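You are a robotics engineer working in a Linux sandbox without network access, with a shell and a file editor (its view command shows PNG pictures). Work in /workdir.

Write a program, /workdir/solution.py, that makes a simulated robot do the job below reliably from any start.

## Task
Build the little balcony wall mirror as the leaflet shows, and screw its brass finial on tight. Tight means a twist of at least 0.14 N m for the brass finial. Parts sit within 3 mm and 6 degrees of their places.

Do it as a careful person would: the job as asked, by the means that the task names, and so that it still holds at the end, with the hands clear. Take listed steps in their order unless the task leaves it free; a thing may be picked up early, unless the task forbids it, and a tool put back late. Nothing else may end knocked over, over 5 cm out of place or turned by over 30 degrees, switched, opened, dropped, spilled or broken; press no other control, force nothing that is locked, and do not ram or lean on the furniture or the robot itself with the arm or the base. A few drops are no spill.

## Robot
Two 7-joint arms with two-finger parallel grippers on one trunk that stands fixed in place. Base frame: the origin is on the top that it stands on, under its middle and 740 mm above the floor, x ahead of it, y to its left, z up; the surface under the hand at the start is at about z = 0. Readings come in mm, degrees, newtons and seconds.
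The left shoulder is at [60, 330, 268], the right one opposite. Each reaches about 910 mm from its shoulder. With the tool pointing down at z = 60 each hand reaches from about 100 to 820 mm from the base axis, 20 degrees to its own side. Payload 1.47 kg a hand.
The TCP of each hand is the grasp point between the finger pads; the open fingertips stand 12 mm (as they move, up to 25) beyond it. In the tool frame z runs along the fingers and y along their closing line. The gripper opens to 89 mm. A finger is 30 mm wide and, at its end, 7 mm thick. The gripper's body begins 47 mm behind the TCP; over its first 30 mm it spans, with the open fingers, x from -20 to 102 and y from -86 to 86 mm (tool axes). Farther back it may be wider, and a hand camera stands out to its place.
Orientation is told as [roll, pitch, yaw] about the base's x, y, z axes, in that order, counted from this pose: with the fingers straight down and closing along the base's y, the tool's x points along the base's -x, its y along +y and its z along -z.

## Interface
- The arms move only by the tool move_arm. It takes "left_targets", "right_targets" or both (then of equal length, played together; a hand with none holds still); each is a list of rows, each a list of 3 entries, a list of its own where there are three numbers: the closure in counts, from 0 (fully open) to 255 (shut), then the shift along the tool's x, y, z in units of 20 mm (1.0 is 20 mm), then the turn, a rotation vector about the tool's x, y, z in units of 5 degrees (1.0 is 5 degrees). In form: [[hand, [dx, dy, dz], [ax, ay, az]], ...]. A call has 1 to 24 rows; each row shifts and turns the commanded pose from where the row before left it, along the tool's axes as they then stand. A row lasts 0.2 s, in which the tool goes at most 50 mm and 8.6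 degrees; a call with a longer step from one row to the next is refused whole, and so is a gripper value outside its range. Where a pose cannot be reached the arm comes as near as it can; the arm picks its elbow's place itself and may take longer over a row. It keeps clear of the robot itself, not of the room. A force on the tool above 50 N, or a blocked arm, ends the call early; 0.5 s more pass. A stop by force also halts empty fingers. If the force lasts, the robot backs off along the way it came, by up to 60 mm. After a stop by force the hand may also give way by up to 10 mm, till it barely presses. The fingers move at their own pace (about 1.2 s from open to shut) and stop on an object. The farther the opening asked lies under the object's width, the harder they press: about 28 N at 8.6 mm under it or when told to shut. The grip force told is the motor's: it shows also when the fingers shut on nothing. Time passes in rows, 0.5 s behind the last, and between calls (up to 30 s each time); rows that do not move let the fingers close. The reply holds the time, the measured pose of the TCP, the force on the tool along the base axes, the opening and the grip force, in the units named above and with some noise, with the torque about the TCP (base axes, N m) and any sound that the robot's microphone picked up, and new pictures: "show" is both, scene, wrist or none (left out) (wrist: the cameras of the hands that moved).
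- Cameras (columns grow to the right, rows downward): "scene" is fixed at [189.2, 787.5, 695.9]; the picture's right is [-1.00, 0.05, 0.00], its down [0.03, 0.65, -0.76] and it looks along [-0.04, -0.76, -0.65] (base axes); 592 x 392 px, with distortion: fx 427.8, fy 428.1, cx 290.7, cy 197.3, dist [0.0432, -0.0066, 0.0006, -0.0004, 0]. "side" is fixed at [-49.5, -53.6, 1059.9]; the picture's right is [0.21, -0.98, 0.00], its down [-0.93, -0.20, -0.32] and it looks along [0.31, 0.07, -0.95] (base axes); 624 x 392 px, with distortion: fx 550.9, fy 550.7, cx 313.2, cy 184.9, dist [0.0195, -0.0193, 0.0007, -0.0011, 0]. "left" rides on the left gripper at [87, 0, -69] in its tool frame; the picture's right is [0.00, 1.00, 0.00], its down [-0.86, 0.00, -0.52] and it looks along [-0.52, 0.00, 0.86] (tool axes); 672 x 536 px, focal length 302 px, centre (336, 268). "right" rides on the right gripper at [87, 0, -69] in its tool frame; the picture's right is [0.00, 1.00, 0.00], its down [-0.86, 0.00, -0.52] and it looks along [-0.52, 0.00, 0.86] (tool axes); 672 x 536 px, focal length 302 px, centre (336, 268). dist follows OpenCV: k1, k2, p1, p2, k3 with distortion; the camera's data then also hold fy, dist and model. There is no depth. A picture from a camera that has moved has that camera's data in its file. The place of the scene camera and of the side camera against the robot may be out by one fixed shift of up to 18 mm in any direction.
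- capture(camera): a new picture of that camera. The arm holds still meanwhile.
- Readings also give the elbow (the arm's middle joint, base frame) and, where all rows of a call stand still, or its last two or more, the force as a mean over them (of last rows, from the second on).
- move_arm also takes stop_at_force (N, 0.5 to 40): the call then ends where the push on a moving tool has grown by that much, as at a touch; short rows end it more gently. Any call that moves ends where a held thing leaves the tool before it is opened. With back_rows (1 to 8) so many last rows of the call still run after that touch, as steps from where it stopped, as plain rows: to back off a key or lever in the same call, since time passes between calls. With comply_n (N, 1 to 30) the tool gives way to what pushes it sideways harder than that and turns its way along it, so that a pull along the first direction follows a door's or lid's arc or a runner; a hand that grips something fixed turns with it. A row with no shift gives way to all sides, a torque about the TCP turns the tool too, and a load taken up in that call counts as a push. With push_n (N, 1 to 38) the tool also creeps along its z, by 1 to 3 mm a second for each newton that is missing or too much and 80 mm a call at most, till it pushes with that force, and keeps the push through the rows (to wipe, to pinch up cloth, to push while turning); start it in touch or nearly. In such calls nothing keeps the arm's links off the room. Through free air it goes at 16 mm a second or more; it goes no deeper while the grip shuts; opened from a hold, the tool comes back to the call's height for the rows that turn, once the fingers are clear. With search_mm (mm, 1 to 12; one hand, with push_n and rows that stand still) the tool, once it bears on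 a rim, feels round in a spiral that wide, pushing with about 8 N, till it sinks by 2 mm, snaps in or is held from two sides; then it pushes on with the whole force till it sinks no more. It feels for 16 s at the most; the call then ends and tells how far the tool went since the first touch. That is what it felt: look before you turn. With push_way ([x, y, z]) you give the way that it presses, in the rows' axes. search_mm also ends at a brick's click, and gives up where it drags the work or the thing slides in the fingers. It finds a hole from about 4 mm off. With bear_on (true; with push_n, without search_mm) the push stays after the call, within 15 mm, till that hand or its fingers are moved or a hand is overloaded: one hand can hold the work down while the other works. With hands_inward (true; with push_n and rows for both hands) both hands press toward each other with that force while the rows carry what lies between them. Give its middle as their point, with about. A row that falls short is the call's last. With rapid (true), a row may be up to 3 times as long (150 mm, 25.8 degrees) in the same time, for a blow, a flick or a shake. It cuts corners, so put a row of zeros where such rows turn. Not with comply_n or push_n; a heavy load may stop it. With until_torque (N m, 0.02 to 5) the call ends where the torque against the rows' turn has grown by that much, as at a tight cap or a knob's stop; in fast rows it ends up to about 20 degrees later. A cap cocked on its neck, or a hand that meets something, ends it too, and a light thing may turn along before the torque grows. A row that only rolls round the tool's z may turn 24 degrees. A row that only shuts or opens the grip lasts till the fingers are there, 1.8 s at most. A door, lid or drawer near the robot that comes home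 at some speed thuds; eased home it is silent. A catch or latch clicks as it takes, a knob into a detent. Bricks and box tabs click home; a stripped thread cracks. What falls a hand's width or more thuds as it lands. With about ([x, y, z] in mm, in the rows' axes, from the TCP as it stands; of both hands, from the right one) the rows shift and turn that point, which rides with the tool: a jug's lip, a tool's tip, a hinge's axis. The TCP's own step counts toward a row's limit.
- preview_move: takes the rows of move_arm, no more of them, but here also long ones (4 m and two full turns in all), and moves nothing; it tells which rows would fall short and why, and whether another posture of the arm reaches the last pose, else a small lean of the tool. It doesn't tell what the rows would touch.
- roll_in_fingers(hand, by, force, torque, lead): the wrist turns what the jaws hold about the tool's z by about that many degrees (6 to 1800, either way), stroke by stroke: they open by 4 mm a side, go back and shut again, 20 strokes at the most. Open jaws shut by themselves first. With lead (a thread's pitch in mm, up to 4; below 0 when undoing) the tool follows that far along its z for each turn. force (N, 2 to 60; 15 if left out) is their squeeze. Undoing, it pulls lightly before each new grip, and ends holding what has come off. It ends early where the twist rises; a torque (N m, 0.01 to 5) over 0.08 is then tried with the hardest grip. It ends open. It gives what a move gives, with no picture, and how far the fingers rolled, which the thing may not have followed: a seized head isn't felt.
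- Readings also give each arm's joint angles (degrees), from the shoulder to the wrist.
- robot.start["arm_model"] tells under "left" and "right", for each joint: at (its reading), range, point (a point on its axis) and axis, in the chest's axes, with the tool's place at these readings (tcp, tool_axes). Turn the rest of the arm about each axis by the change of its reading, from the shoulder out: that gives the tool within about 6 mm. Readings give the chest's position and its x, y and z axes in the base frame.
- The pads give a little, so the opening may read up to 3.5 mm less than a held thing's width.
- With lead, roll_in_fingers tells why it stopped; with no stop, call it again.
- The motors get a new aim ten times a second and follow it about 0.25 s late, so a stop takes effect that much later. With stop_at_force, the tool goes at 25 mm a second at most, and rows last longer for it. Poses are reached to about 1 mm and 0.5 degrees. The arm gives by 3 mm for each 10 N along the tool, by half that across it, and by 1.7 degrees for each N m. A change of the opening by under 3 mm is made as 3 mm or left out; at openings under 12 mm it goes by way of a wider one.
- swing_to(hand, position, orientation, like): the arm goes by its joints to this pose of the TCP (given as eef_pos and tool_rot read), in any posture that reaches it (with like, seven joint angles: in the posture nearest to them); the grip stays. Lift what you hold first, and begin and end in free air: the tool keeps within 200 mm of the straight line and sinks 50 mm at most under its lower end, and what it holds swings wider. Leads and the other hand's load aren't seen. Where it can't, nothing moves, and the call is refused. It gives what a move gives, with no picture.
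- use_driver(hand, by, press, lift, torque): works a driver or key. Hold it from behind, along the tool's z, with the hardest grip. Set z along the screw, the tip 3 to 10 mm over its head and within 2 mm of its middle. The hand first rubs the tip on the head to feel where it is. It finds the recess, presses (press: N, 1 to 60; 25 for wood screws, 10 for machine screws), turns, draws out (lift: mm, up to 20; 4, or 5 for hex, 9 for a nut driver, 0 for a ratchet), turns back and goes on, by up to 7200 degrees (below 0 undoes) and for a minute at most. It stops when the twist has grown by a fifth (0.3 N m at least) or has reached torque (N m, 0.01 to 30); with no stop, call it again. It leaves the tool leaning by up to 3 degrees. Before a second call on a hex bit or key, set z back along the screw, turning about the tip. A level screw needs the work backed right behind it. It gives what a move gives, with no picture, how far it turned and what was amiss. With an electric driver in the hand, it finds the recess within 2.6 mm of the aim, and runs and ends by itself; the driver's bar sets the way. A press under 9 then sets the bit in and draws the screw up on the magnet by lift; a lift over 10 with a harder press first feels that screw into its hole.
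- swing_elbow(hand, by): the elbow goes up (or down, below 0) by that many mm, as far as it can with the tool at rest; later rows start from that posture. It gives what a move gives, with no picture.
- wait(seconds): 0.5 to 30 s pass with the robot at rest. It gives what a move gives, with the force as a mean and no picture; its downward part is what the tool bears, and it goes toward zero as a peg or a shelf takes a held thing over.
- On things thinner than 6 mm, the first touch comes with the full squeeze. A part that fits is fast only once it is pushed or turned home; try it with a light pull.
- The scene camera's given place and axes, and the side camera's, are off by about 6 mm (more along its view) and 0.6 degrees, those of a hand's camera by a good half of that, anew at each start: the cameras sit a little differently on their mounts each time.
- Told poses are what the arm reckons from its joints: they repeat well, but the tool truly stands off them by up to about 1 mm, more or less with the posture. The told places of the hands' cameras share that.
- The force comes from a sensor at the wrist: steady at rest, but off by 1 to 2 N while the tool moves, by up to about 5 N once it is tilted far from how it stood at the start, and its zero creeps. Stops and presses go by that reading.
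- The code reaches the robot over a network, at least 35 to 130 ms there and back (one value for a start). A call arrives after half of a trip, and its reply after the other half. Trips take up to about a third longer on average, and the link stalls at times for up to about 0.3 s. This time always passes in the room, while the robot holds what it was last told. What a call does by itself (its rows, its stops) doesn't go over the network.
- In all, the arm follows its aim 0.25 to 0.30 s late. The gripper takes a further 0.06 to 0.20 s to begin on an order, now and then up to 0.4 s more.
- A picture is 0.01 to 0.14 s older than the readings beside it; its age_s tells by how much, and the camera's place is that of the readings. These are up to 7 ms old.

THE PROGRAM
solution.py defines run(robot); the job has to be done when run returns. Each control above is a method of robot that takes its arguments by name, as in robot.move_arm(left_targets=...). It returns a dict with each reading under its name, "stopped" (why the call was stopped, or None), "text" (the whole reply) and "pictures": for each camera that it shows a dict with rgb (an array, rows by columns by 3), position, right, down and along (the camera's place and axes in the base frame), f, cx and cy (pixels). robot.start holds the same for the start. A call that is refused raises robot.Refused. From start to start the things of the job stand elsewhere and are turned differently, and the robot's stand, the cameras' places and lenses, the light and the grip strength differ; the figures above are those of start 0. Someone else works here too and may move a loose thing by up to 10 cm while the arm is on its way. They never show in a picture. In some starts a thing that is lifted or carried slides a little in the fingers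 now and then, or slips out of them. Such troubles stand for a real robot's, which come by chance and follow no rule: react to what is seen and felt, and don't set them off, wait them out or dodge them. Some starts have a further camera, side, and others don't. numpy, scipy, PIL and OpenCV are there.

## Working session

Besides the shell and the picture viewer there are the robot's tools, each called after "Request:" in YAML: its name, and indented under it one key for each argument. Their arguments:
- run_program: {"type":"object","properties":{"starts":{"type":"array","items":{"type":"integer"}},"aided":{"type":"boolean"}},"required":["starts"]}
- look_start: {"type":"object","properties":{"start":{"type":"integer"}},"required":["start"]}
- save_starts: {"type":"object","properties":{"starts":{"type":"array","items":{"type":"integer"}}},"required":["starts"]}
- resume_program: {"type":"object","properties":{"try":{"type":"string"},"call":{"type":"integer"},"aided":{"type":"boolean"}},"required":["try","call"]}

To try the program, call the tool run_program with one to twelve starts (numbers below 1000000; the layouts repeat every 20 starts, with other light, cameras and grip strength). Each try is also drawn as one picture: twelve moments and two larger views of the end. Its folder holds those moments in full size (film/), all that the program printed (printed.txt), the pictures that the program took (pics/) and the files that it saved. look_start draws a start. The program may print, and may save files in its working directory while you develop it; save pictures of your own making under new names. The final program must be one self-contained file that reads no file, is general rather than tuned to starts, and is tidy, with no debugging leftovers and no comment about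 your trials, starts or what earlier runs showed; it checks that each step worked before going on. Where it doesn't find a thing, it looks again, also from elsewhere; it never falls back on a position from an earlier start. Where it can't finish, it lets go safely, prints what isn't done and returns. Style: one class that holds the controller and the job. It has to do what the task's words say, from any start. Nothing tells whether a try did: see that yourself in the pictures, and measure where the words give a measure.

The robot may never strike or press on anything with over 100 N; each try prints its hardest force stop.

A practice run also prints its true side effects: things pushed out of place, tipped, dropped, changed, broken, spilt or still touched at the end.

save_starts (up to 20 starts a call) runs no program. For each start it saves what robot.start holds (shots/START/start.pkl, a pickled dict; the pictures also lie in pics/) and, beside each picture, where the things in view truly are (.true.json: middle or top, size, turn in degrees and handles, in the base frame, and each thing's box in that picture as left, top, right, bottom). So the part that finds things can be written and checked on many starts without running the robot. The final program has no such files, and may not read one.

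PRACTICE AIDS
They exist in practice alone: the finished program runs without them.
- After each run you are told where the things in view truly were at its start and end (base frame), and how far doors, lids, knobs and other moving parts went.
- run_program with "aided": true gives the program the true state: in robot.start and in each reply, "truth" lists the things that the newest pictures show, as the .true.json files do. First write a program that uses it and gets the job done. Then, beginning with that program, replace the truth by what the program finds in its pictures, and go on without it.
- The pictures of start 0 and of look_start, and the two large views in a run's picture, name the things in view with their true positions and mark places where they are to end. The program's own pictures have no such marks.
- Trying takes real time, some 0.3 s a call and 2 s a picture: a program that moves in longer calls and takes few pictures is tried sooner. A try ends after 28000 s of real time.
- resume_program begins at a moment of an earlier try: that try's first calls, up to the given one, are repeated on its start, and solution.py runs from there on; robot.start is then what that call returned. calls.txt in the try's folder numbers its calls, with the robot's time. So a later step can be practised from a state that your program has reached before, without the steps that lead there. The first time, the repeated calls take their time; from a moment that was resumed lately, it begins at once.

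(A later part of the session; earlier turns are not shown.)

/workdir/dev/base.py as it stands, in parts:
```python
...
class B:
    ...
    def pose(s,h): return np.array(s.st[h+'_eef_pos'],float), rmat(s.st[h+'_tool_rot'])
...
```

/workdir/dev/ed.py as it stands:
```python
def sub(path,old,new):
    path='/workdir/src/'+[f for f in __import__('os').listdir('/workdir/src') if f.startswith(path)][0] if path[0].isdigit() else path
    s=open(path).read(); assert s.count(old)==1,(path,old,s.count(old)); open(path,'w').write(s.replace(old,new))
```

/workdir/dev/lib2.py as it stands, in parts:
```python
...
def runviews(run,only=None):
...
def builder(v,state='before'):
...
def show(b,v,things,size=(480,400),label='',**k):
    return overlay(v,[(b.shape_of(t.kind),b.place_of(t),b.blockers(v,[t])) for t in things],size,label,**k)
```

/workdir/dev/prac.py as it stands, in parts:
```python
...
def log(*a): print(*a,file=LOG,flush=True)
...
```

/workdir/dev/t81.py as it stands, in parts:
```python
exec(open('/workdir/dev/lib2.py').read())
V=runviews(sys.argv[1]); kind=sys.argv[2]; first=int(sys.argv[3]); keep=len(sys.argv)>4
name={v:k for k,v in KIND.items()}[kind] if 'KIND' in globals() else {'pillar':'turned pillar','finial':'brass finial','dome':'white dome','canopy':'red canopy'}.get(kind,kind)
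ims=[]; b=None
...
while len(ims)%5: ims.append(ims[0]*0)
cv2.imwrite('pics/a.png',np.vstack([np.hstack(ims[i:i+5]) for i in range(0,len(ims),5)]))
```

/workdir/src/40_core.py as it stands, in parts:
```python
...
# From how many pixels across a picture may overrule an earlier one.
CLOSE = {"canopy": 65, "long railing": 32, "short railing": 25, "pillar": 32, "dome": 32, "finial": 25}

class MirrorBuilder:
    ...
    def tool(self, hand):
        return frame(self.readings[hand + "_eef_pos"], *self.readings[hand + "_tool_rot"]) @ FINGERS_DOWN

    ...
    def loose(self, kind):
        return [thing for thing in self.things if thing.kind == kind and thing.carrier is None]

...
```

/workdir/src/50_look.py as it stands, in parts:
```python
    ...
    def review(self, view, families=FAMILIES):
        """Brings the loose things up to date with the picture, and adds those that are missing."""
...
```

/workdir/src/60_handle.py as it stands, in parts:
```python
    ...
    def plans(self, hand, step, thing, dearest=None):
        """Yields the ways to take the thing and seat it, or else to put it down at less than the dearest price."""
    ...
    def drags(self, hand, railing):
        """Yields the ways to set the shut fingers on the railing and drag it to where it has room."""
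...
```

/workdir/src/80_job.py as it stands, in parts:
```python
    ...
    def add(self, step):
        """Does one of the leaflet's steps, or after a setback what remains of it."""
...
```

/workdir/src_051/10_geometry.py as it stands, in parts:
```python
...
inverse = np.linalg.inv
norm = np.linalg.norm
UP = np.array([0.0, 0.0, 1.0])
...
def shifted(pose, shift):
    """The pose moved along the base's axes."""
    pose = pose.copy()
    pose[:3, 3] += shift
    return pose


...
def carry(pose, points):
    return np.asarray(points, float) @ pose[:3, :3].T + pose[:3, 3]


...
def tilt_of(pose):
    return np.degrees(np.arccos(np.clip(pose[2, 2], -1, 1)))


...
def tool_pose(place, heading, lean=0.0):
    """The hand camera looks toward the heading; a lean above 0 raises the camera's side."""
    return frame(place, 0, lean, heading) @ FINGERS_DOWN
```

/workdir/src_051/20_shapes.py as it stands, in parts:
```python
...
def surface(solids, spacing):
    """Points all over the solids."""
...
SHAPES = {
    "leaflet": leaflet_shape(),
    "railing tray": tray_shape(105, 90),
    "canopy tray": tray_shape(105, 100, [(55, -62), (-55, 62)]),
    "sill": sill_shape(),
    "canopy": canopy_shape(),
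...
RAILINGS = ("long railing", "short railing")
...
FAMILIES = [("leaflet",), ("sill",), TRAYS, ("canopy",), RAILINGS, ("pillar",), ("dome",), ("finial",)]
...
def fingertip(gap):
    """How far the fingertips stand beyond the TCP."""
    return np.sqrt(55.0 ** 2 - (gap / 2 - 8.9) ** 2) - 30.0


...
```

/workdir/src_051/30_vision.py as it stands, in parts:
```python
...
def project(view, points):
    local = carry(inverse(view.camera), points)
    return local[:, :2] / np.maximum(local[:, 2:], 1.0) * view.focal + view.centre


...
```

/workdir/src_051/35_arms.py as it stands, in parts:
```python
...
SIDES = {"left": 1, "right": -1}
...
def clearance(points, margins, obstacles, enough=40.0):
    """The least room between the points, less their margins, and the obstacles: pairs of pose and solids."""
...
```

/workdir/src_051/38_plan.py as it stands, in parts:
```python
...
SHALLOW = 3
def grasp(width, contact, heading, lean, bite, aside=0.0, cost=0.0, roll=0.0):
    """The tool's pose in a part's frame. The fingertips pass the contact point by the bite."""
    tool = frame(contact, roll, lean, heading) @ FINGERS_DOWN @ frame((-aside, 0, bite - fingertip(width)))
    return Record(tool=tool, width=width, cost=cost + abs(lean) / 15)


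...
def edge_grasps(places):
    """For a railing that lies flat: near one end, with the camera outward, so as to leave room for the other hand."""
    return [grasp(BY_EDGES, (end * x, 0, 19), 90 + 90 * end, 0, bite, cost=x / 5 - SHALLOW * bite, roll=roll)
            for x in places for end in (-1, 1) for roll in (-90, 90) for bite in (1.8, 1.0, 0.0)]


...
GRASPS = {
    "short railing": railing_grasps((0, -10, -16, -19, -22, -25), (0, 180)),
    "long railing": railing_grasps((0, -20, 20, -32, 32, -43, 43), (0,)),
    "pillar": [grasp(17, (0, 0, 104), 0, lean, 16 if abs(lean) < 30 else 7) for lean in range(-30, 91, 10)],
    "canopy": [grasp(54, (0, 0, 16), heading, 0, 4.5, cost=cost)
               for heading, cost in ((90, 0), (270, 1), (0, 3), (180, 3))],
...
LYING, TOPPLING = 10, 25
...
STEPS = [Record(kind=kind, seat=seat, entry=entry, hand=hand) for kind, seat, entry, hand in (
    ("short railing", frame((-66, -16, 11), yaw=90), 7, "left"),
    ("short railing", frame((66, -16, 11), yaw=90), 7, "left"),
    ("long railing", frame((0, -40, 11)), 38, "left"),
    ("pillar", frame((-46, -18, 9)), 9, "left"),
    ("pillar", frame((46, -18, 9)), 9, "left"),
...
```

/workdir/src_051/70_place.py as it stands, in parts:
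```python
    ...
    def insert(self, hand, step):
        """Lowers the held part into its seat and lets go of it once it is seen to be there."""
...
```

```bash
cd /workdir; cat > dev/t83.py <<'E'
exec(open('/workdir/dev/lib2.py').read())
cases=[('054_start0','short railing'),('054_start4','long railing'),('054_start5','short railing'),('054_start6','turned pillar'),('054_start9','turned pillar'),('054_start10','white dome'),('054_start15','red canopy')]
ims=[]
for run,name in cases:
    V=runviews(run); L=list(V.values()); c=[]
    drops=[int(l.split('#')[1].split()[0]) for l in open('runs/%s/log.txt'%run) if l.startswith('FORCED')]
    for v in L:
        if v.n<drops[-1]: continue
        tr=[x for x in v.truth if x['name']==name and not(x['centre'][2] in(30,68,24,66))]
        if tr: c.append((v,tr[0]))
    print(run,drops,[(v.n,x['centre'],x['yaw'],x.get('tilt')) for i,(v,x) in enumerate(c) if i==0 or x['centre']!=c[i-1][1]['centre']])
    for v,x in [c[i] for i in sorted({0,min(2,len(c)-1),len(c)//2,len(c)-1})]+[c[-1]]*3:
        if len(ims)>=4*(cases.index((run,name))+1): break
        p=project(v,np.array([x['centre']],float))[0]; r=110*302/norm(v.camera[:3,3]-x['centre'])
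        M=np.array([[140/r,0,140-p[0]*140/r],[0,140/r,140-p[1]*140/r]])
        im=cv2.warpAffine(np.ascontiguousarray(v.rgb[...,::-1]),M,(280,280),flags=cv2.INTER_CUBIC); cv2.putText(im,'%s #%d'%(run[9:],v.n),(5,20),0,0.6,(255,255,255),2); ims.append(im)
cv2.imwrite('pics/a.png',np.hstack([np.vstack(ims[i:i+4]) for i in range(0,len(ims),4)]))
E
python dev/t83.py
```

```text
054_start0 [75] [(80, [382.0, -9.0, 14.0], -175.0, 94), (109, [265.0, 380.0, 84.0], -91.0, 0), (116, [332.0, -58.0, 108.0], -158.0, 0), (119, [332.0, -56.0, 45.0], -158.0, 0), (127, [383.0, -7.0, 14.0], -175.0, 95), (208, [383.0, -6.0, 14.0], -174.0, 94), (224, [382.0, -4.0, 14.0], -169.0, 93), (322, [382.0, -3.0, 14.0], -169.0, 93)]
054_start4 [132, 165, 207] [(213, [230.0, 14.0, 52.0], -123.0, 90)]
054_start5 [72, 158] [(163, [399.0, 123.0, 3.0], -83.0, 90), (200, [399.0, 123.0, 63.0], -84.0, 90), (206, [400.0, 0.0, 399.0], 0.0, 0), (227, [280.0, -59.0, 19.0], 180.0, 0), (244, [281.0, -60.0, 80.0], 179.0, 1), (251, [332.0, 117.0, 107.0], -85.0, 0), (254, [332.0, 118.0, 46.0], -85.0, 0), (265, [306.0, 179.0, 15.0], -96.0, 93), (269, [305.0, 179.0, 15.0], -97.0, 94), (325, [302.0, 178.0, 15.0], -93.0, 92), (413, [296.0, 177.0, 15.0], -89.0, 91)]
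054_start6 [200] [(205, [275.0, 76.0, 77.0], -54.0, 0), (235, [212.0, 476.0, 126.0], -90.0, 1), (240, [272.0, 89.0, 148.0], 117.0, 0), (243, [273.0, 89.0, 85.0], 117.0, 0), (247, [269.0, 57.0, 75.0], -52.0, 17)]
054_start9 [238, 266] [(271, [213.0, 6.0, 46.0], 91.0, 66)]
054_start10 [304, 346] [(353, [-59.0, -190.0, 14.0], 49.0, 0)]
054_start15 [310] [(317, [259.0, 68.0, 11.0], 78.0, 180)]
```

View /workdir/pics/a.png

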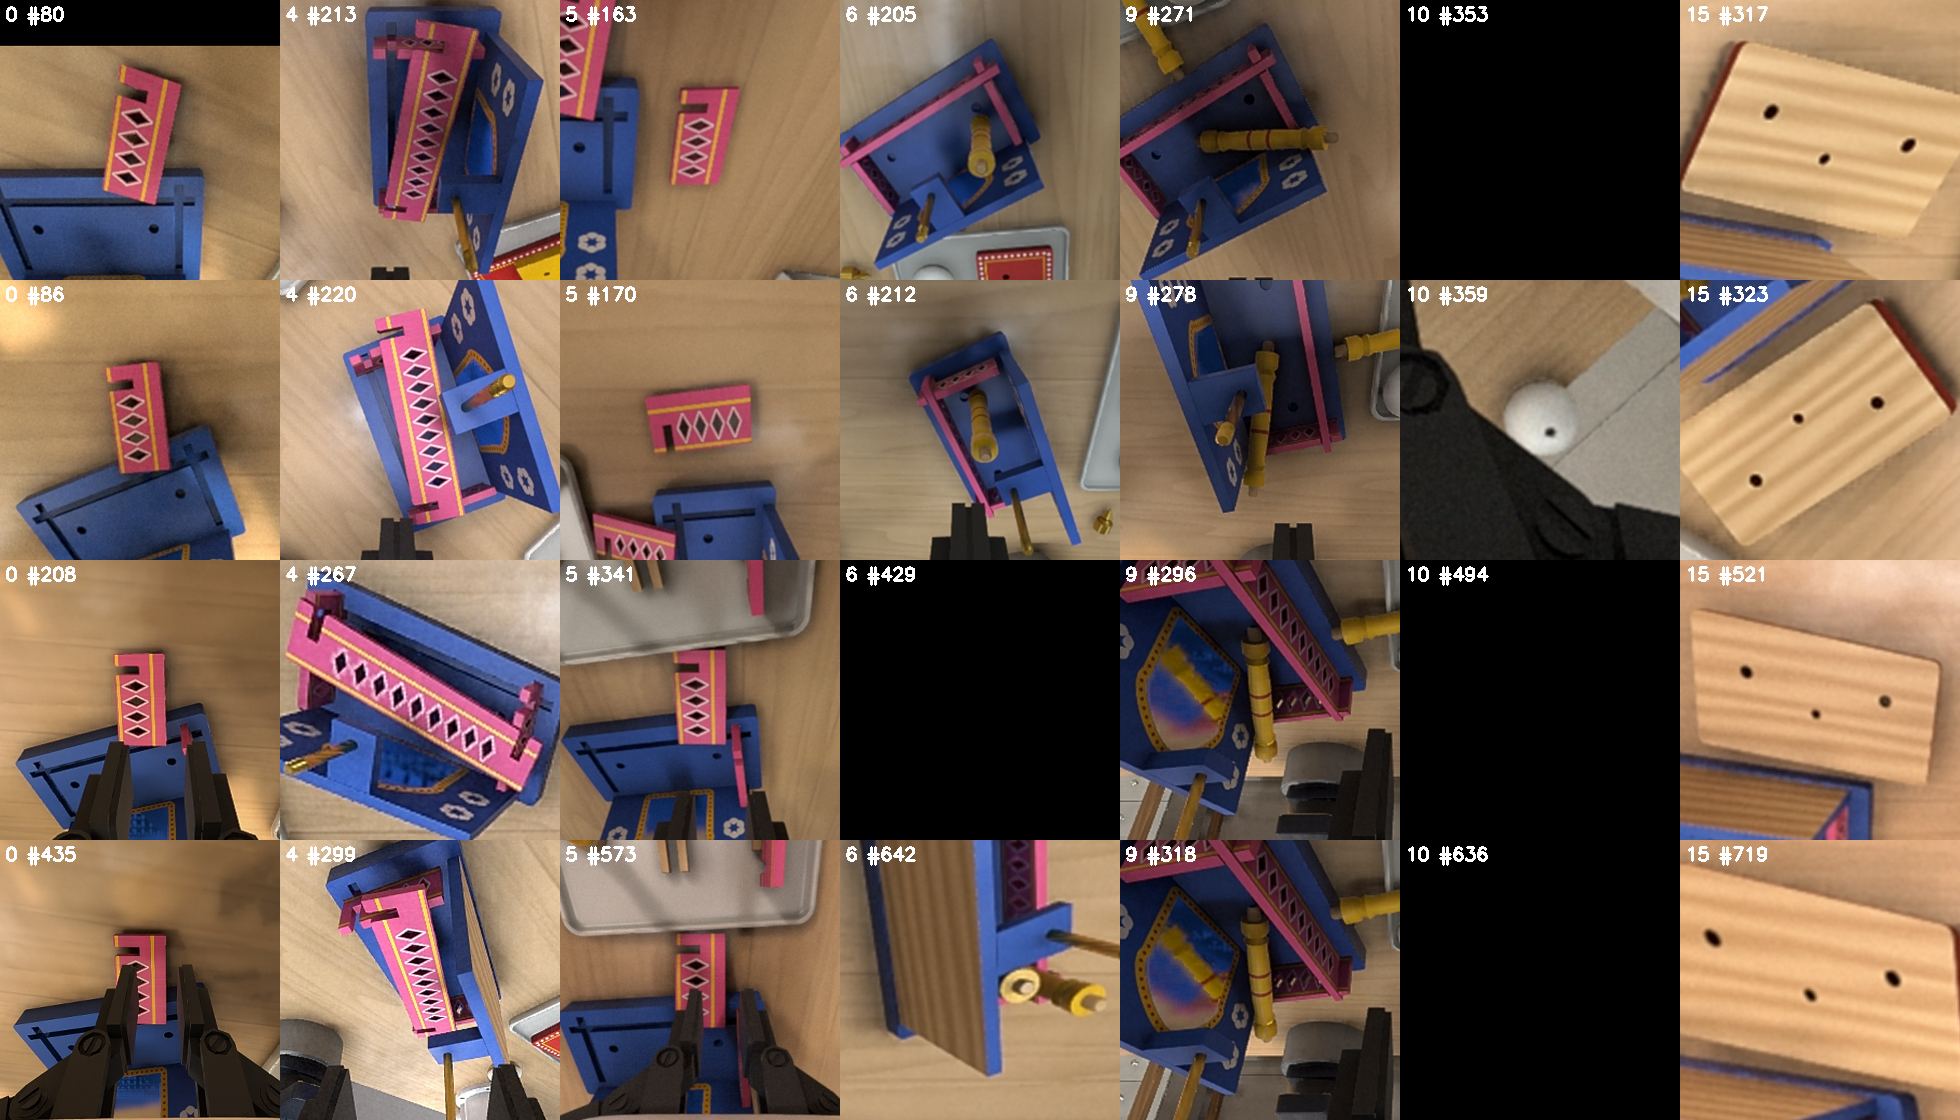

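```bash
cd /workdir; for s in 0 5; do echo == $s; sed -n '/FORCED/,$p' runs/054_start$s/log.txt | grep -v "PRESS\| sill True" | sed 's/leal.*sils/sils/; s/canc:[0-9.]* //; s/pilp.*//' | cut -c1-200 | head -75; done
```

```text
== 0
FORCED DROP short railing #75 [-66. -15.  88.]
   #78 t99 wait {'seconds': 1.0} -> [ 399.9 -559.1  480.1] F [-0.2  0.   0.1] gap 88.7 | None | 
SETBACK #78 RuntimeError: forced | add add insert line_up line_up travel
==== STEP 0 short railing t102
#80 SEAT short railing False m0.00 s0.90 [0.0, 0.0, 0.0, 0.0, 0.0, 0.0, 0.0]
#83 SEAT short railing False m0.00 s0.81 [0.0, 0.0, 0.0, 0.0, 0.0, 0.0, 0.0]
#86 SEAT short railing False m0.00 s0.81 [0.0, 0.0, 0.0, 0.0, 0.0, 0.0, 0.0]
#89 SEAT short railing False m0.00 s1.00 [0.0, 0.0, 0.0, 0.0, 0.0, 0.0, 0.0]
SETBACK #89 RuntimeError: the short railing is not in its seat | add add check_seat
==== STEP 0 short railing t116
plan left seat short railing [266.1 380.9   4. ] y-91.4 t0.0 0.4s 4 previews cost 5.1 tool [266.6 401.7  44.3] hd -91 lean -10 local [-20.8   0.   40.3]
#99 review left 4.0s: sils:0.88 lonr:0.61 shor:0.97 
#102 review left 3.8s: sils:0.96 lonr:0.63 shor:1.00 
#109 hold short railing m0.94 s1.00 m0.94 s1.00  [-0.1, 0.1, -0.2, -0.0, -0.2, -0.0] gap 6.1
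#116 hold short railing m0.86 s1.00 m0.86 s1.00  [0.0, -0.1, 0.0, 0.1, 0.2, 0.1] gap 6.1
#119 hold short railing m0.88 s1.00 m0.89 s1.00  [0.1, 0.1, -0.1, -0.1, -0.1, -0.1] gap 6.1
#127 hold short railing m0.87 s0.90 m0.87 s0.90  [-0.2, 0.0, 0.1, -0.0, -0.1, 0.0] gap 6.1
#131 SEAT short railing True m0.94 s0.90 [0.1, -0.1, -0.2, -0.1, -0.2, -0.3, 0.3]
STASH 1 call 131
==== STEP 1 short railing t158
plan right seat short railing [381.1 -22.2   0.3] y5.2 t0.3 0.6s 0 previews None
plan left seat short railing [381.1 -22.2   0.3] y5.2 t0.3 0.6s 0 previews None
plan right land short railing [381.1 -22.2   0.3] y5.2 t0.3 0.2s 7 previews cost 4.3 tool [397.  -21.   39.5] hd -175 lean -0 local [16.   0.  39.2]
#162 review right 1.1s: sils:0.94 lonr:0.81(e3,-0,1) shor:0.71(e16,-180,-95) 
#165 review right 1.0s: sils:0.94 lonr:0.81(e3,-0,1) shor:0.70(e17,180,-95) 
SETBACK #168 RuntimeError: the right hand is stopped on its way | add add fetch pick clasp move
==== STEP 1 short railing t210
plan right seat short railing [379.9 -22.9   0.8] y4.9 t0.1 0.6s 0 previews None
plan left seat short railing [379.9 -22.9   0.8] y4.9 t0.1 0.6s 0 previews None
plan right land short railing [379.9 -22.9   0.8] y4.9 t0.1 0.3s 4 previews cost 4.9 tool [410.8 -20.1  40. ] hd -175 lean -0 local [31.   0.  39.2]
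#176 review right 1.0s: sils:0.94 lonr:0.81(e3,-0,1) shor:0.76(e16,-180,-94) 
#179 review right 1.0s: sils:0.94 lonr:0.81(e3,-0,1) shor:0.67(e17,180,-94) 
SETBACK #184 RuntimeError: the fingers missed the short railing | add add fetch pick clasp
==== STEP 1 short railing t227
plan right seat short railing [380.8 -23.    0.9] y5.0 t0.1 0.6s 0 previews None
plan left seat short railing [380.8 -23.    0.9] y5.0 t0.1 0.6s 0 previews None
plan right land short railing [380.8 -23.    0.9] y5.0 t0.1 0.3s 4 previews cost 4.9 tool [411.7 -20.2  40.1] hd -175 lean -0 local [31.   0.  39.2]
#192 review right 1.0s: sils:0.94 lonr:0.81(e3,-0,1) shor:0.77(e17,-179,-94) 
#195 review right 1.0s: sils:0.94 lonr:0.81(e3,-0,1) shor:0.69(e17,-180,-94) 
SETBACK #200 RuntimeError: the fingers missed the short railing | add add fetch pick clasp
==== STEP 1 short railing t244
plan right seat short railing [380.9 -22.3   0.9] y5.0 t0.0 0.7s 0 previews None
plan left seat short railing [380.9 -22.3   0.9] y5.0 t0.0 0.7s 0 previews None
plan right land short railing [380.9 -22.3   0.9] y5.0 t0.0 0.3s 4 previews cost 4.9 tool [411.8 -19.6  40.1] hd -175 lean -0 local [31.   0.  39.2]
#208 review right 0.9s: sils:0.94 lonr:0.81(e3,-0,1) shor:0.73(e17,-180,-94) 
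#211 review right 0.8s: sils:0.94 lonr:0.81(e3,-0,1) shor:0.68(e17,-180,-94) 
SETBACK #216 RuntimeError: the fingers missed the short railing | add add fetch pick clasp
==== STEP 1 short railing t260
plan right seat short railing [381.1 -22.    0.8] y6.1 t0.0 0.7s 0 previews None
plan left seat short railing [381.1 -22.    0.8] y6.1 t0.0 0.7s 0 previews None
plan right land short railing [381.1 -22.    0.8] y6.1 t0.0 0.3s 4 previews cost 4.9 tool [411.9 -18.7  40. ] hd -174 lean -0 local [31.   0.  39.2]
#224 review right 1.1s: sils:0.94 lonr:0.81(e3,-0,1) shor:0.68(e19,179,-93) 
plan right seat short railing [394.4 -17.7  -1. ] y10.0 t0.2 0.7s 4 previews cost 8.5 tool [392.4 -18.1  39.3] hd -170 lean 10 local [-1.8  0.  40.3]
plan left seat short railing [394.4 -17.7  -1. ] y10.0 t0.2 0.7s 7 previews cost 8.1 tool [392.4 -18.1  39.3] hd -170 lean 10 local [-1.8  0.  40.3]
#240 review left 1.0s: sils:0.94 lonr:0.81(e3,-0,1) shor:0.81(e16,-0,-93) 
#243 review left 0.8s: sils:0.96 lonr:0.81(e3,-0,1) shor:0.61(e17,0,-93) 
plan right seat short railing [392.4 -16.4   1. ] y-168.9 t0.0 0.1s 8 previews cost 2.4 tool [402.2 -14.5  40.2] hd -169 lean -0 local [-10.    0.   39.2]
#256 review right 0.9s: sils:0.96 lonr:0.81(e3,-0,1) shor:0.69(e17,-0,-93) 
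#259 review right 0.8s: sils:0.96 lonr:0.81(e3,-0,1) shor:0.66(e21,-0,-93) 
plan right seat short railing [398.9 -15.8  -0.1] y10.9 t0.1 0.9s 4 previews cost 8.4 tool [389.  -17.7  39. ] hd -169 lean 0 local [-10.    0.   39.2]
plan left seat short railing [398.9 -15.8  -0.1] y10.9 t0.1 1.1s 8 previews cost 7.8 tool [396.  -16.4  40.6] hd -169 lean 15 local [-2.9  0.  40.7]
#276 review left 0.9s: sils:0.96 lonr:0.81(e3,-0,1) shor:0.82(e15,0,-93) 
#279 review left 0.8s: sils:0.96 lonr:0.81(e3,-0,1) shor:0.76(e16,0,-93) 
SETBACK #282 RuntimeError: the left hand is stopped on its way | add add fetch pick clasp move
==== STEP 1 short railing t318
plan right seat short railing [390.5 -16.8   1. ] y11.0 t0.0 0.6s 7 previews cost 8.6 tool [388.8 -17.2  41.3] hd -169 lean 10 local [-1.8  0.  40.3]
plan left seat short railing [390.5 -16.8   1. ] y11.0 t0.0 0.5s 4 previews cost 8.7 tool [387.7 -17.4  41.7] hd -169 lean 15 local [-2.9  0.  40.7]
#299 review right 0.9s: sils:0.96 lonr:0.81(e3,-0,1) shor:0.76(e16,180,-93) 
#302 review right 0.8s: sils:0.96 lonr:0.81(e3,-0,1) shor:0.65(e17,180,-93) 
SETBACK #305 RuntimeError: the right hand is stopped on its way | add add fetch pick clasp move
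==== STEP 1 short railing t340
plan right seat short railing [391.5 -17.2   0.9] y10.8 t0.0 1.2s 4 previews cost 15.7 tool [381.6 -19.1  46.6] hd -169 lean -0 local [-10.    0.   45.7]
plan left seat short railing [391.5 -17.2   0.9] y10.8 t0.0 1.2s 7 previews cost 13.9 tool [388.8 -17.7  46.4] hd -169 lean 10 local [-2.7  0.  45.4]
#322 review left 0.9s: sils:0.96 lonr:0.81(e3,-0,1) shor:0.87(e17,0,-93) 
plan right seat short railing [389.5 -17.3  -0.9] y-168.9 t0.1 0.1s 7 previews cost 1.8 tool [405.1 -14.2  38.4] hd -169 lean 0 local [-16.    0.   39.2]
== 5
FORCED DROP short railing #72 [-67. -16.  87.]
   #75 t93 wait {'seconds': 1.0} -> [ 399.8 -560.6  480.2] F [-0.3  0.3  0.4] gap 88.8 | None | 
SETBACK #75 RuntimeError: forced | add add insert line_up line_up travel
==== STEP 0 short railing t97
#77 SEAT short railing False m0.00 s0.90 [0.0, 0.0, 0.0, 0.0, 0.0, 0.0, 0.0]
#81 SEAT short railing False m0.00 s0.86 [0.0, 0.0, 0.0, 0.0, 0.0, 0.0, 0.0]
#84 SEAT short railing False m0.00 s0.84 [0.0, 0.0, 0.0, 0.0, 0.0, 0.0, 0.0]
#88 SEAT short railing False m0.00 s0.81 [0.0, 0.0, 0.0, 0.0, 0.0, 0.0, 0.0]
SETBACK #88 RuntimeError: the short railing is not in its seat | add add check_seat
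==== STEP 0 short railing t117
plan left seat short railing [277.1 271.7   3.8] y-85.3 t0.2 1.2s 4 previews cost 8.4 tool [275.  299.5  44.5] hd -85 lean -15 local [-27.9   0.   40.7]
plan right seat short railing [277.1 271.7   3.8] y-85.3 t0.2 2.4s 6 previews cost 21.1 tool [275.  299.4  49.2] hd -85 lean -10 local [-27.7   0.   45.4]
#104 review left 5.5s: sils:0.91 lonr:0.54(e109,-0,0) shor:0.82(e98,-173,29) shor:0.83(e66,1,22) 
plan left seat short railing [332.  362.3  17.5] y-77.9 t28.8 0.5s 4 previews cost 4.9 tool [317.3 364.3  58.5] hd -85 lean 20 local [-19.    0.   39.2]
#112 review left 2.5s: sils:0.91 lonr:0.54(e109,-0,0) shor:0.85(e110,-180,6) shor:0.45(e66,1,22) 
plan left seat short railing [333.7 370.1  11.3] y95.6 t8.9 0.2s 4 previews cost 4.7 tool [329.8 351.3  49.1] hd -265 lean -3 local [-16.    0.   39.2]
#120 review left 5.3s: sils:0.91 lonr:0.92 shor:0.72 
plan left seat short railing [269.  278.   14.5] y-92.7 t29.7 0.7s 4 previews cost 5.5 tool [280.5 263.3  50.2] hd -85 lean 15 local [-1.8  0.  40.3]
#128 review left 4.8s: sils:0.91 lonr:0.64 shor:0.93 
plan left seat short railing [278.1 271.8   4. ] y-85.2 t0.0 1.1s 4 previews cost 8.4 tool [275.7 299.6  44.7] hd -85 lean -15 local [-27.9   0.   40.7]
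plan right seat short railing [278.1 271.8   4. ] y-85.2 t0.0 2.2s 6 previews cost 20.9 tool [275.7 299.4  49.4] hd -85 lean -10 local [-27.7   0.   45.4]
#142 review left 6.3s: sils:0.92 lonr:0.63 shor:0.98 shor:0.57(e5,-0,0) 
#145 review left 8.7s: sils:1.00 lonr:0.57 shor:0.98 shor:0.76(e3,-0,-0) 
#152 hold short railing m0.79 s1.00 m0.72 s1.00  [-0.3, 0.2, 0.1, -0.0, 0.2, 0.2] gap 5.9
FORCED DROP short railing #158 [-67. -16.  88.]
   #161 t209 wait {'seconds': 1.0} -> [ 399.8 -560.6  480.2] F [-0.3  0.3  0.5] gap 88.8 | None | 
SETBACK #161 RuntimeError: forced | add add insert line_up line_up travel
==== STEP 0 short railing t213
#163 SEAT short railing False m0.00 s0.90 [0.0, 0.0, 0.0, 0.0, 0.0, 0.0, 0.0]
#167 SEAT short railing False m0.08 s0.85 [0.0, -0.4, -0.5, -0.1, -0.0, 0.0, -0.1]
#170 SEAT short railing False m0.05 s0.84 [-0.2, -0.8, 0.1, 0.2, 0.0, 0.1, 0.1]
#174 SEAT short railing False m0.04 s0.81 [-0.2, 0.2, 0.0, 0.0, 0.0, 0.1, -0.0]
SETBACK #174 RuntimeError: the short railing is not in its seat | add add check_seat
==== STEP 0 short railing t255
plan left seat short railing [418.  125.8   3. ] y-83.5 t90.0 0.0s 0 previews None
plan right seat short railing [418.  125.8   3. ] y-83.5 t90.0 0.0s 0 previews None
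plan left land short railing [418.  125.8   3. ] y-83.5 t90.0 0.7s 4 previews cost 24.5 tool [402.   98.8  27.1] hd -263 lean 0 local [25.  24.1 19. ]
plan right land short railing [418.  125.8   3. ] y-83.5 t90.0 0.8s 6 previews cost 25.5 tool [402.   98.8  27.1] hd -263 lean 0 local [25.  24.1 19. ]
#190 review left 5.8s: sils:0.91 lonr:0.72(e4,-0,0) shor:0.82 
#193 review left 1.6s: sils:0.94 lonr:0.72(e4,-0,0) shor:0.86 
#200 hold short railing m0.83 s1.00 m0.83 s1.00  [-0.2, -0.2, -0.1, -0.0, 0.1, 0.0] gap 38.1
#200 HANDOVER left
#206 hold short railing m0.74 s1.00 m0.75 s1.00  [0.0, -0.0, 0.0, -0.1, -0.1, -0.0] gap 38.1
#216 HANDED right 6
#217 hold short railing m0.85 s1.00 m0.85 s1.00  [-0.1, -0.6, -0.0, 0.1, 0.1, 0.0] gap 5.9
leads_on True [280. -60.   0.] y179.9 t0.1 0.0s
#227 review right 1.0s: sils:0.77 lonr:0.72(e4,-0,0) shor:0.94 
plan right seat short railing [280.  -60.   -0.2] y179.6 t0.2 0.0s 4 previews cost 3.0 tool [290.1 -60.1  38.9] hd -180 lean -0 local [-10.    0.   39.2]
#234 review right 1.1s: sils:0.74 lonr:0.72(e4,-0,0) shor:0.89 
#237 review right 0.8s: sils:0.74 lonr:0.72(e4,-0,0) shor:0.97 
#244 hold short railing m0.76 s1.00 m0.79 s1.00  [0.0, -0.2, -0.3, -0.1, 0.0, 0.2] gap 5.9
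#251 hold short railing m0.82 s1.00 m0.83 s1.00  [-0.1, 0.0, -0.1, 0.1, 0.3, -0.1] gap 5.9
#254 hold short railing m0.87 s1.00 m0.88 s1.00  [0.0, 0.0, -0.1, 0.0, -0.3, -0.0] gap 5.9
#265 hold short railing m0.86 s0.88 m0.85 s0.88  [-0.2, -0.0, 0.2, -0.1, -0.1, -0.0] gap 5.9
#269 SEAT short railing True m0.93 s0.90 [-0.1, 0.1, -0.3, 0.2, 0.3, -0.7, 0.5]
STASH 1 call 269
==== STEP 1 short railing t355
plan left seat short railing [302.6 180.5  -0.4] y89.4 t0.1 1.6s 4 previews cost 12.5 tool [302.6 178.8  39.9] hd -91 lean 10 local [-1.8  0.  40.3]
plan right seat short railing [302.6 180.5  -0.4] y89.4 t0.1 1.2s 6 previews cost 11.3 tool [302.6 178.8  39.9] hd -91 lean 10 local [-1.8  0.  40.3]
#298 review right 1.4s: sils:0.84 lonr:0.73 shor:0.77(e14,2,-94) 
plan left seat short railing [318.3 180.9   0.3] y-95.0 t0.0 0.7s 7 previews cost 5.4 tool [319.2 190.9  39.5] hd -95 lean -0 local [-10.    0.   39.2]
#309 review left 1.2s: sils:0.87 lonr:0.73 shor:0.70(e17,1,-94) 
#312 review left 1.3s: sils:0.94 lonr:0.73 shor:0.69(e22,0,-94) 
SETBACK #317 RuntimeError: the fingers missed the short railing | add add fetch pick clasp
==== STEP 1 short railing t419
plan left seat short railing [321.3 192.3   1.1] y-96.6 t0.1 1.9s 4 previews cost 6.1 tool [321.6 195.2  41.8] hd -97 lean -15 local [-2.9  0.  40.7]
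#325 review left 1.1s: sils:0.81 lonr:0.73 shor:0.70(e22,-0,-92) 
#328 review left 1.0s: sils:0.91 lonr:0.73 shor:0.64(e25,0,-92) 
SETBACK #333 RuntimeError: the fingers missed the short railing | add add fetch pick clasp
==== STEP 1 short railing t437
plan left seat short railing [318.7 196.4   0.9] y-92.8 t0.0 2.4s 4 previews cost 6.6 tool [318.8 199.3  41.6] hd -93 lean -15 local [-2.9  0.  40.7]
#341 review left 1.2s: sils:0.86 lonr:0.73 shor:0.60(e23,1,-92) 
#344 review left 0.9s: sils:0.92 lonr:0.73 shor:0.69(e23,1,-92) 
SETBACK #349 RuntimeError: the fingers missed the short railing | add add fetch pick clasp
==== STEP 1 short railing t455
```

```bash
cd /workdir; cat > /tmp/e.py <<'E'
import sys; sys.path.insert(0,'dev')
from ed import sub
sub('80','''        self.steps_done, self.dropped = self.steps_done + 1, None
''','''        self.steps_done += 1
        if all(later.kind != self.dropped for later in STEPS[self.steps_done:]):
            self.dropped = None
''')
sub('50','''            if -3 < clearance(points, 0.0, props) < 6 and points[:, 2].min() > -3:
                yield result
''','''            stands = kind in RAILINGS and tilt_of(result.pose) < 45
            if not stands and -3 < clearance(points, 0.0, props) < 6 and points[:, 2].min() > -3:
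                yield result
''')
sub('38','''    "finial": [grasp(20, (0, 0, 7), 0, lean, bite, aside, SHALLOW''','''    "pillar": GRASPS["pillar"] + [grasp(17, (0, 0, z), 0, lean, 7, cost=4)
                                  for z in (14, 104) for lean in range(60, 211, 15)],
    "finial": [grasp(20, (0, 0, 7), 0, lean, bite, aside, SHALLOW''')
E
python /tmp/e.py
cat > dev/t82.py <<'E'
exec(open('/workdir/dev/lib2.py').read())
CASES={'0':('054_start0','short railing',1,(162,165,240)),'5':('054_start5','short railing',1,(298,309,341)),'5a':('054_start5','short railing',0,(104,112)),'4':('054_start4','long railing',2,(220,267,299)),'6':('054_start6','pillar',4,(247,260,300,642)),'9':('054_start9','pillar',3,(278,296,318))}
ims=[]
for c in sys.argv[1:]:
  run,kind,step,ns=CASES[c]; V=runviews(run)
  name={'pillar':'turned pillar'}.get(kind,kind)
  for n in ns:
    n=min(V,key=lambda k:abs(k-n)); v=V[n]; b=builder(v); b.things=[t for t in b.things if t.kind!=kind or t.carrier=='sill']
    b.things=[t for t in b.things if t.carrier!='sill']+[t for t in b.things if t.carrier=='sill'][:step]
    for t in b.things: t.close=True
    b.upset.add(kind); b.dropped=kind; b.table_end=-700; b.steps_done=step
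    t0=time.process_time(); b.review(v,[f for f in FAMILIES if kind in f]); print('==',run,n,'%.1fs'%(time.process_time()-t0),v.camera[:3,3].round())
    for t in b.loose(kind):
        pts=surface(SHAPES[kind].solids,400.); c=carry(t.pose,(pts.min(0)+pts.max(0))/2); x=min((x for x in v.truth if x['name']==name),key=lambda x:norm(c-x['centre']))
        print(' m%.2f e%s tilt %.0f/%s'%(t.trust,(c-x['centre']).round(),tilt_of(t.pose),x.get('tilt')),x['centre'])
        ims.append(show(b,v,[t],(380,380),'%s %d'%(run,n)))
        for h in SIDES:
            o=[]
            for d in (None,TOPPLING):
                p=next(b.plans(h,STEPS[step],t,d),None); o.append(p and '%.1f %s %s'%(p.cost,p.grasp.tool[:3,3].round(),p.tool[2,:3]))
            p=next(b.drags(h,t),None) if kind in RAILINGS else None; print('   ',h,o,'drag',p and (round(p.cost,1),(p.via-p.tool)[:3,3]))
while len(ims)%5: ims.append(ims[0]*0)
cv2.imwrite('pics/a.png',np.vstack([np.hstack(ims[i:i+5]) for i in range(0,len(ims),5)]))
E
(python dev/t82.py 0 5 5a > /tmp/o1 2>&1 &  python dev/t82.py 4 6 9 > /tmp/o2 2>&1; wait); cat /tmp/o1 /tmp/o2
```

```text
== 054_start0 162 3.3s [479. -17. 217.]
 m0.84 e[ 0. -0.  1.] tilt 95/95 [383.0, -7.0, 14.0]
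    left [None, '27.7 [-25.  24.  19.] [-0.27  0.1  -0.96]'] drag (np.float64(-3.1), array([51.96, 30.  ,  0.  ]))
    right [None, '29.7 [-25.  24.  19.] [-0.27  0.1  -0.96]'] drag (np.float64(-3.1), array([51.96, 30.  ,  0.  ]))
== 054_start0 165 3.1s [479. -16. 143.]
 m0.78 e[ 1. -1.  3.] tilt 99/95 [383.0, -7.0, 14.0]
    left [None, '23.3 [-25.  23.  19.] [-0.21  0.16 -0.96]'] drag (np.float64(-2.8), array([51.96, 30.  ,  0.  ]))
    right [None, '25.5 [-25.  23.  19.] [-0.21  0.16 -0.96]'] drag (np.float64(-2.8), array([51.96, 30.  ,  0.  ]))
== 054_start0 240 3.0s [464.  -5. 233.]
 m0.83 e[1. 0. 4.] tilt 98/93 [382.0, -4.0, 14.0]
    left [None, '22.4 [-25.  23.  19.] [-0.23  0.13 -0.97]'] drag (np.float64(-3.2), array([51.96, 30.  ,  0.  ]))
    right [None, '24.7 [-25.  23.  19.] [-0.23  0.13 -0.97]'] drag (np.float64(-3.2), array([51.96, 30.  ,  0.  ]))
== 054_start5 298 4.8s [303. 253. 241.]
 m0.82 e[0. 0. 3.] tilt 100/94 [305.0, 179.0, 15.0]
    left [None, None] drag None
    right [None, None] drag None
== 054_start5 309 7.1s [327. 277. 218.]
 m0.80 e[1. 1. 2.] tilt 97/94 [305.0, 179.0, 15.0]
    left [None, None] drag None
    right [None, None] drag None
== 054_start5 341 3.2s [323. 300. 196.]
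 m0.76 e[0. 1. 0.] tilt 92/92 [302.0, 178.0, 15.0]
    left [None, None] drag None
    right [None, None] drag None
== 054_start5 104 5.4s [267. 400. 198.]
 m0.97 e[-0.  0. -1.] tilt 0/0 [278.0, 271.0, 24.0]
    left ['8.3 [-28.   0.  41.] [-0.26  0.   -0.96]', '6.7 [31.  0. 39.] [-0.  0. -1.]'] drag (np.float64(2.7), array([ 0., 60.,  0.]))
    right ['20.1 [-28.   0.  45.] [-0.18  0.   -0.98]', '6.6 [19.  0. 41.] [ 0.26  0.   -0.97]'] drag (np.float64(3.0), array([ 0., 60.,  0.]))
 m0.56 e[ 4. -6. -1.] tilt 90/90 [399.0, 123.0, 3.0]
    left [None, '27.5 [-25. -24.  19.] [ 0. -0. -1.]'] drag (np.float64(-3.0), array([60.,  0.,  0.]))
    right [None, '28.7 [ 25. -24.  19.] [-0.  0. -1.]'] drag (np.float64(-1.9), array([60.,  0.,  0.]))
== 054_start5 112 2.2s [281. 416. 259.]
 m0.57 e[52. 96. -2.] tilt 0/0 [278.0, 271.0, 24.0]
    left ['4.2 [-10.   0.  39.] [ 0.  0. -1.]', '4.6 [ 0.  0. 39.] [ 0.  0. -1.]'] drag (np.float64(-0.3), array([-15.53, -57.96,   0.  ]))
    right ['17.2 [-22.  -0.  41.] [-0.26 -0.   -0.97]', '7.9 [ 2.  0. 40.] [ 0.17  0.   -0.98]'] drag None
== 054_start4 220 4.3s [200.  12. 274.]
 m0.90 e[-13.   7. -16.] tilt 0/90 [230.0, 14.0, 52.0]
    left ['9.3 [-37.   0.  41.] [-0.42 -0.   -0.91]', '10.1 [45.  0. 40.] [ 0.17  0.   -0.98]'] drag None
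    right ['10.4 [-45.   0.  40.] [-0.17 -0.   -0.98]', '10.6 [45.  0. 40.] [ 0.17  0.   -0.98]'] drag None
== 054_start4 267 3.9s [171. 221. 475.]
 m0.77 e[ 1. -1. -2.] tilt 89/90 [230.0, 14.0, 52.0]
    left [None, None] drag None
    right [None, None] drag None
== 054_start4 299 1.7s [366. 147. 223.]
 m0.72 e[-1. -1. -1.] tilt 90/90 [230.0, 14.0, 52.0]
    left [None, None] drag None
    right [None, None] drag None
== 054_start6 247 0.9s [280. 173. 188.]
== 054_start6 260 0.0s [223. 268. 397.]
== 054_start6 300 0.4s [ 302. -470.  455.]
== 054_start6 642 0.6s [ 178. -220.  461.]
== 054_start9 278 2.2s [310. -19. 297.]
 m0.78 e[-1. -2. -5.] tilt 90/95 [270.0, -108.0, 17.0]
    left [None, None] drag None
    right [None, None] drag None
== 054_start9 296 2.0s [ 450. -104.  192.]
 m0.89 e[ 0. -1.  1.] tilt 85/95 [270.0, -108.0, 17.0]
    left [None, None] drag None
    right [None, None] drag None
== 054_start9 318 1.3s [ 450. -103.  192.]
 m0.81 e[-3. -1. -2.] tilt 90/95 [270.0, -108.0, 17.0]
    left [None, None] drag None
    right [None, None] drag None
 m0.73 e[-4.  1. -2.] tilt 65/66 [213.0, 6.0, 46.0]
    left [None, None] drag None
    right [None, None] drag None
```

```bash
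cd /workdir; cat > /tmp/e.py <<'E'
import sys; sys.path.insert(0,'dev')
from ed import sub
sub('38','''    "pillar": GRASPS["pillar"] + [grasp(17, (0, 0, z), 0, lean, 7, cost=4)
                                  for z in (14, 104) for lean in range(60, 211, 15)],
''','''    "pillar": GRASPS["pillar"] + [grasp(width, (0, 0, z), 0, lean, bite, cost=SHALLOW * (8 - bite))
                                  for width, z in ((17, 14), (14, 40), (14, 78), (17, 104))
                                  for lean in range(60, 121, 15) for bite in (7, 3)],
''')
sub('38','edge_grasps((25, 31)),','edge_grasps((8, 25, 31)),')
sub('38','edge_grasps((30, 45, 70)),','edge_grasps((8, 30, 45, 70)),')
sub('38','''    """For a railing that lies flat: near one end, with the camera outward, so as to leave room for the other hand."""
    return [grasp(BY_EDGES, (end * x, 0, 19), 90 + 90 * end, 0, bite, cost=x / 5 - SHALLOW * bite, roll=roll)
            for x in places for end in (-1, 1) for roll in (-90, 90) for bite in (1.8, 1.0, 0.0)]
''','''    """For a railing that lies: best near one end, with the camera outward, so as to leave room for the other hand."""
    return [grasp(BY_EDGES, (end * x, 0, 19), 90 + 90 * end, 0, bite, roll=roll,
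                  cost=(x / 5 if x > NEAR_END else 25) - SHALLOW * bite)
            for x in places for end in (-1, 1) for roll in (-90, 90) for bite in (1.8, 1.0, 0.0)]
''')
sub('38','''# The widths of a railing between the fingers.
BY_FACES, BY_EDGES = 6, 38
''','''# The widths of a railing between the fingers, and how far off its middle they leave room for the other hand.
BY_FACES, BY_EDGES, NEAR_END = 6, 38, 18
''')
sub('65','''if thing.width == BY_EDGES and not thing.doubtful:''','''if thing.width == BY_EDGES and not thing.doubtful and abs(inverse(thing.pose)[0, 3]) > NEAR_END:''')
sub('60','(60, 95)):','(60, 100, 150)):')
sub('60','''                for heading in range(0, 360, 30):
                    tool = tool_pose(middle + UP * (fingertip(0) + 4), heading)
                    options.append(Record(tool=tool, via=shifted(tool, shift),
                                          cost=length / 30 - room / 8 + 5 * abs(tool[:3, 0] @ railing.pose[:3, 1])))
''','''                for heading, aside in itertools.product(range(0, 360, 30), (0, -0.5, 0.5)):
                    contact = carry(railing.pose, model.middle + (aside * model.hull[:, 0].max(), 0, 0))
                    tool = tool_pose(contact + UP * (fingertip(0) + 4), heading)
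                    askew = abs(tool[:3, 0] @ railing.pose[:3, 1]) + abs(aside)
                    options.append(Record(tool=tool, via=shifted(tool, shift), cost=length / 30 - room / 8 + 5 * askew))
''')
sub('60','''        middle, body, options = carry(railing.pose, model.middle), carry(railing.pose, model.points), []
''','''        body, options = carry(railing.pose, model.points), []
''')
E
python /tmp/e.py; sed -i "s/(220,267,299)/(267,299)/; s/(298,309,341)/(309,341)/" dev/t82.py
(python dev/t82.py 5 4 > /tmp/o1 2>&1 &  python dev/t82.py 9 > /tmp/o2 2>&1; wait); cat /tmp/o1 /tmp/o2
```

```text
== 054_start5 309 7.1s [327. 277. 218.]
 m0.80 e[1. 1. 2.] tilt 97/94 [305.0, 179.0, 15.0]
    left [None, '44.2 [-8. 23. 19.] [-0.31  0.11 -0.95]'] drag None
    right [None, '44.3 [-8. 23. 19.] [-0.31  0.11 -0.95]'] drag None
== 054_start5 341 3.1s [323. 300. 196.]
 m0.76 e[0. 1. 0.] tilt 92/92 [302.0, 178.0, 15.0]
    left [None, '44.3 [-8. 23. 19.] [-0.32  0.04 -0.95]'] drag None
    right [None, '44.7 [-8. 23. 19.] [-0.32  0.04 -0.95]'] drag None
== 054_start4 267 4.0s [171. 221. 475.]
 m0.77 e[ 1. -1. -2.] tilt 89/90 [230.0, 14.0, 52.0]
    left [None, None] drag (np.float64(9.2), array([-129.9,  -75. ,    0. ]))
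    right [None, None] drag (np.float64(7.4), array([-70.71,  70.71,   0.  ]))
== 054_start4 299 1.7s [366. 147. 223.]
 m0.72 e[-1. -1. -1.] tilt 90/90 [230.0, 14.0, 52.0]
    left [None, None] drag (np.float64(6.4), array([-70.71,  70.71,   0.  ]))
    right [None, None] drag (np.float64(4.5), array([-70.71,  70.71,   0.  ]))
== 054_start9 278 2.2s [310. -19. 297.]
 m0.78 e[-1. -2. -5.] tilt 90/95 [270.0, -108.0, 17.0]
    left [None, None] drag None
    right [None, None] drag None
== 054_start9 296 2.0s [ 450. -104.  192.]
 m0.89 e[ 0. -1.  1.] tilt 85/95 [270.0, -108.0, 17.0]
    left [None, None] drag None
    right [None, None] drag None
== 054_start9 318 1.4s [ 450. -103.  192.]
 m0.81 e[-3. -1. -2.] tilt 90/95 [270.0, -108.0, 17.0]
    left [None, None] drag None
    right [None, None] drag None
 m0.73 e[-4.  1. -2.] tilt 65/66 [213.0, 6.0, 46.0]
    left [None, None] drag None
    right [None, None] drag None
```

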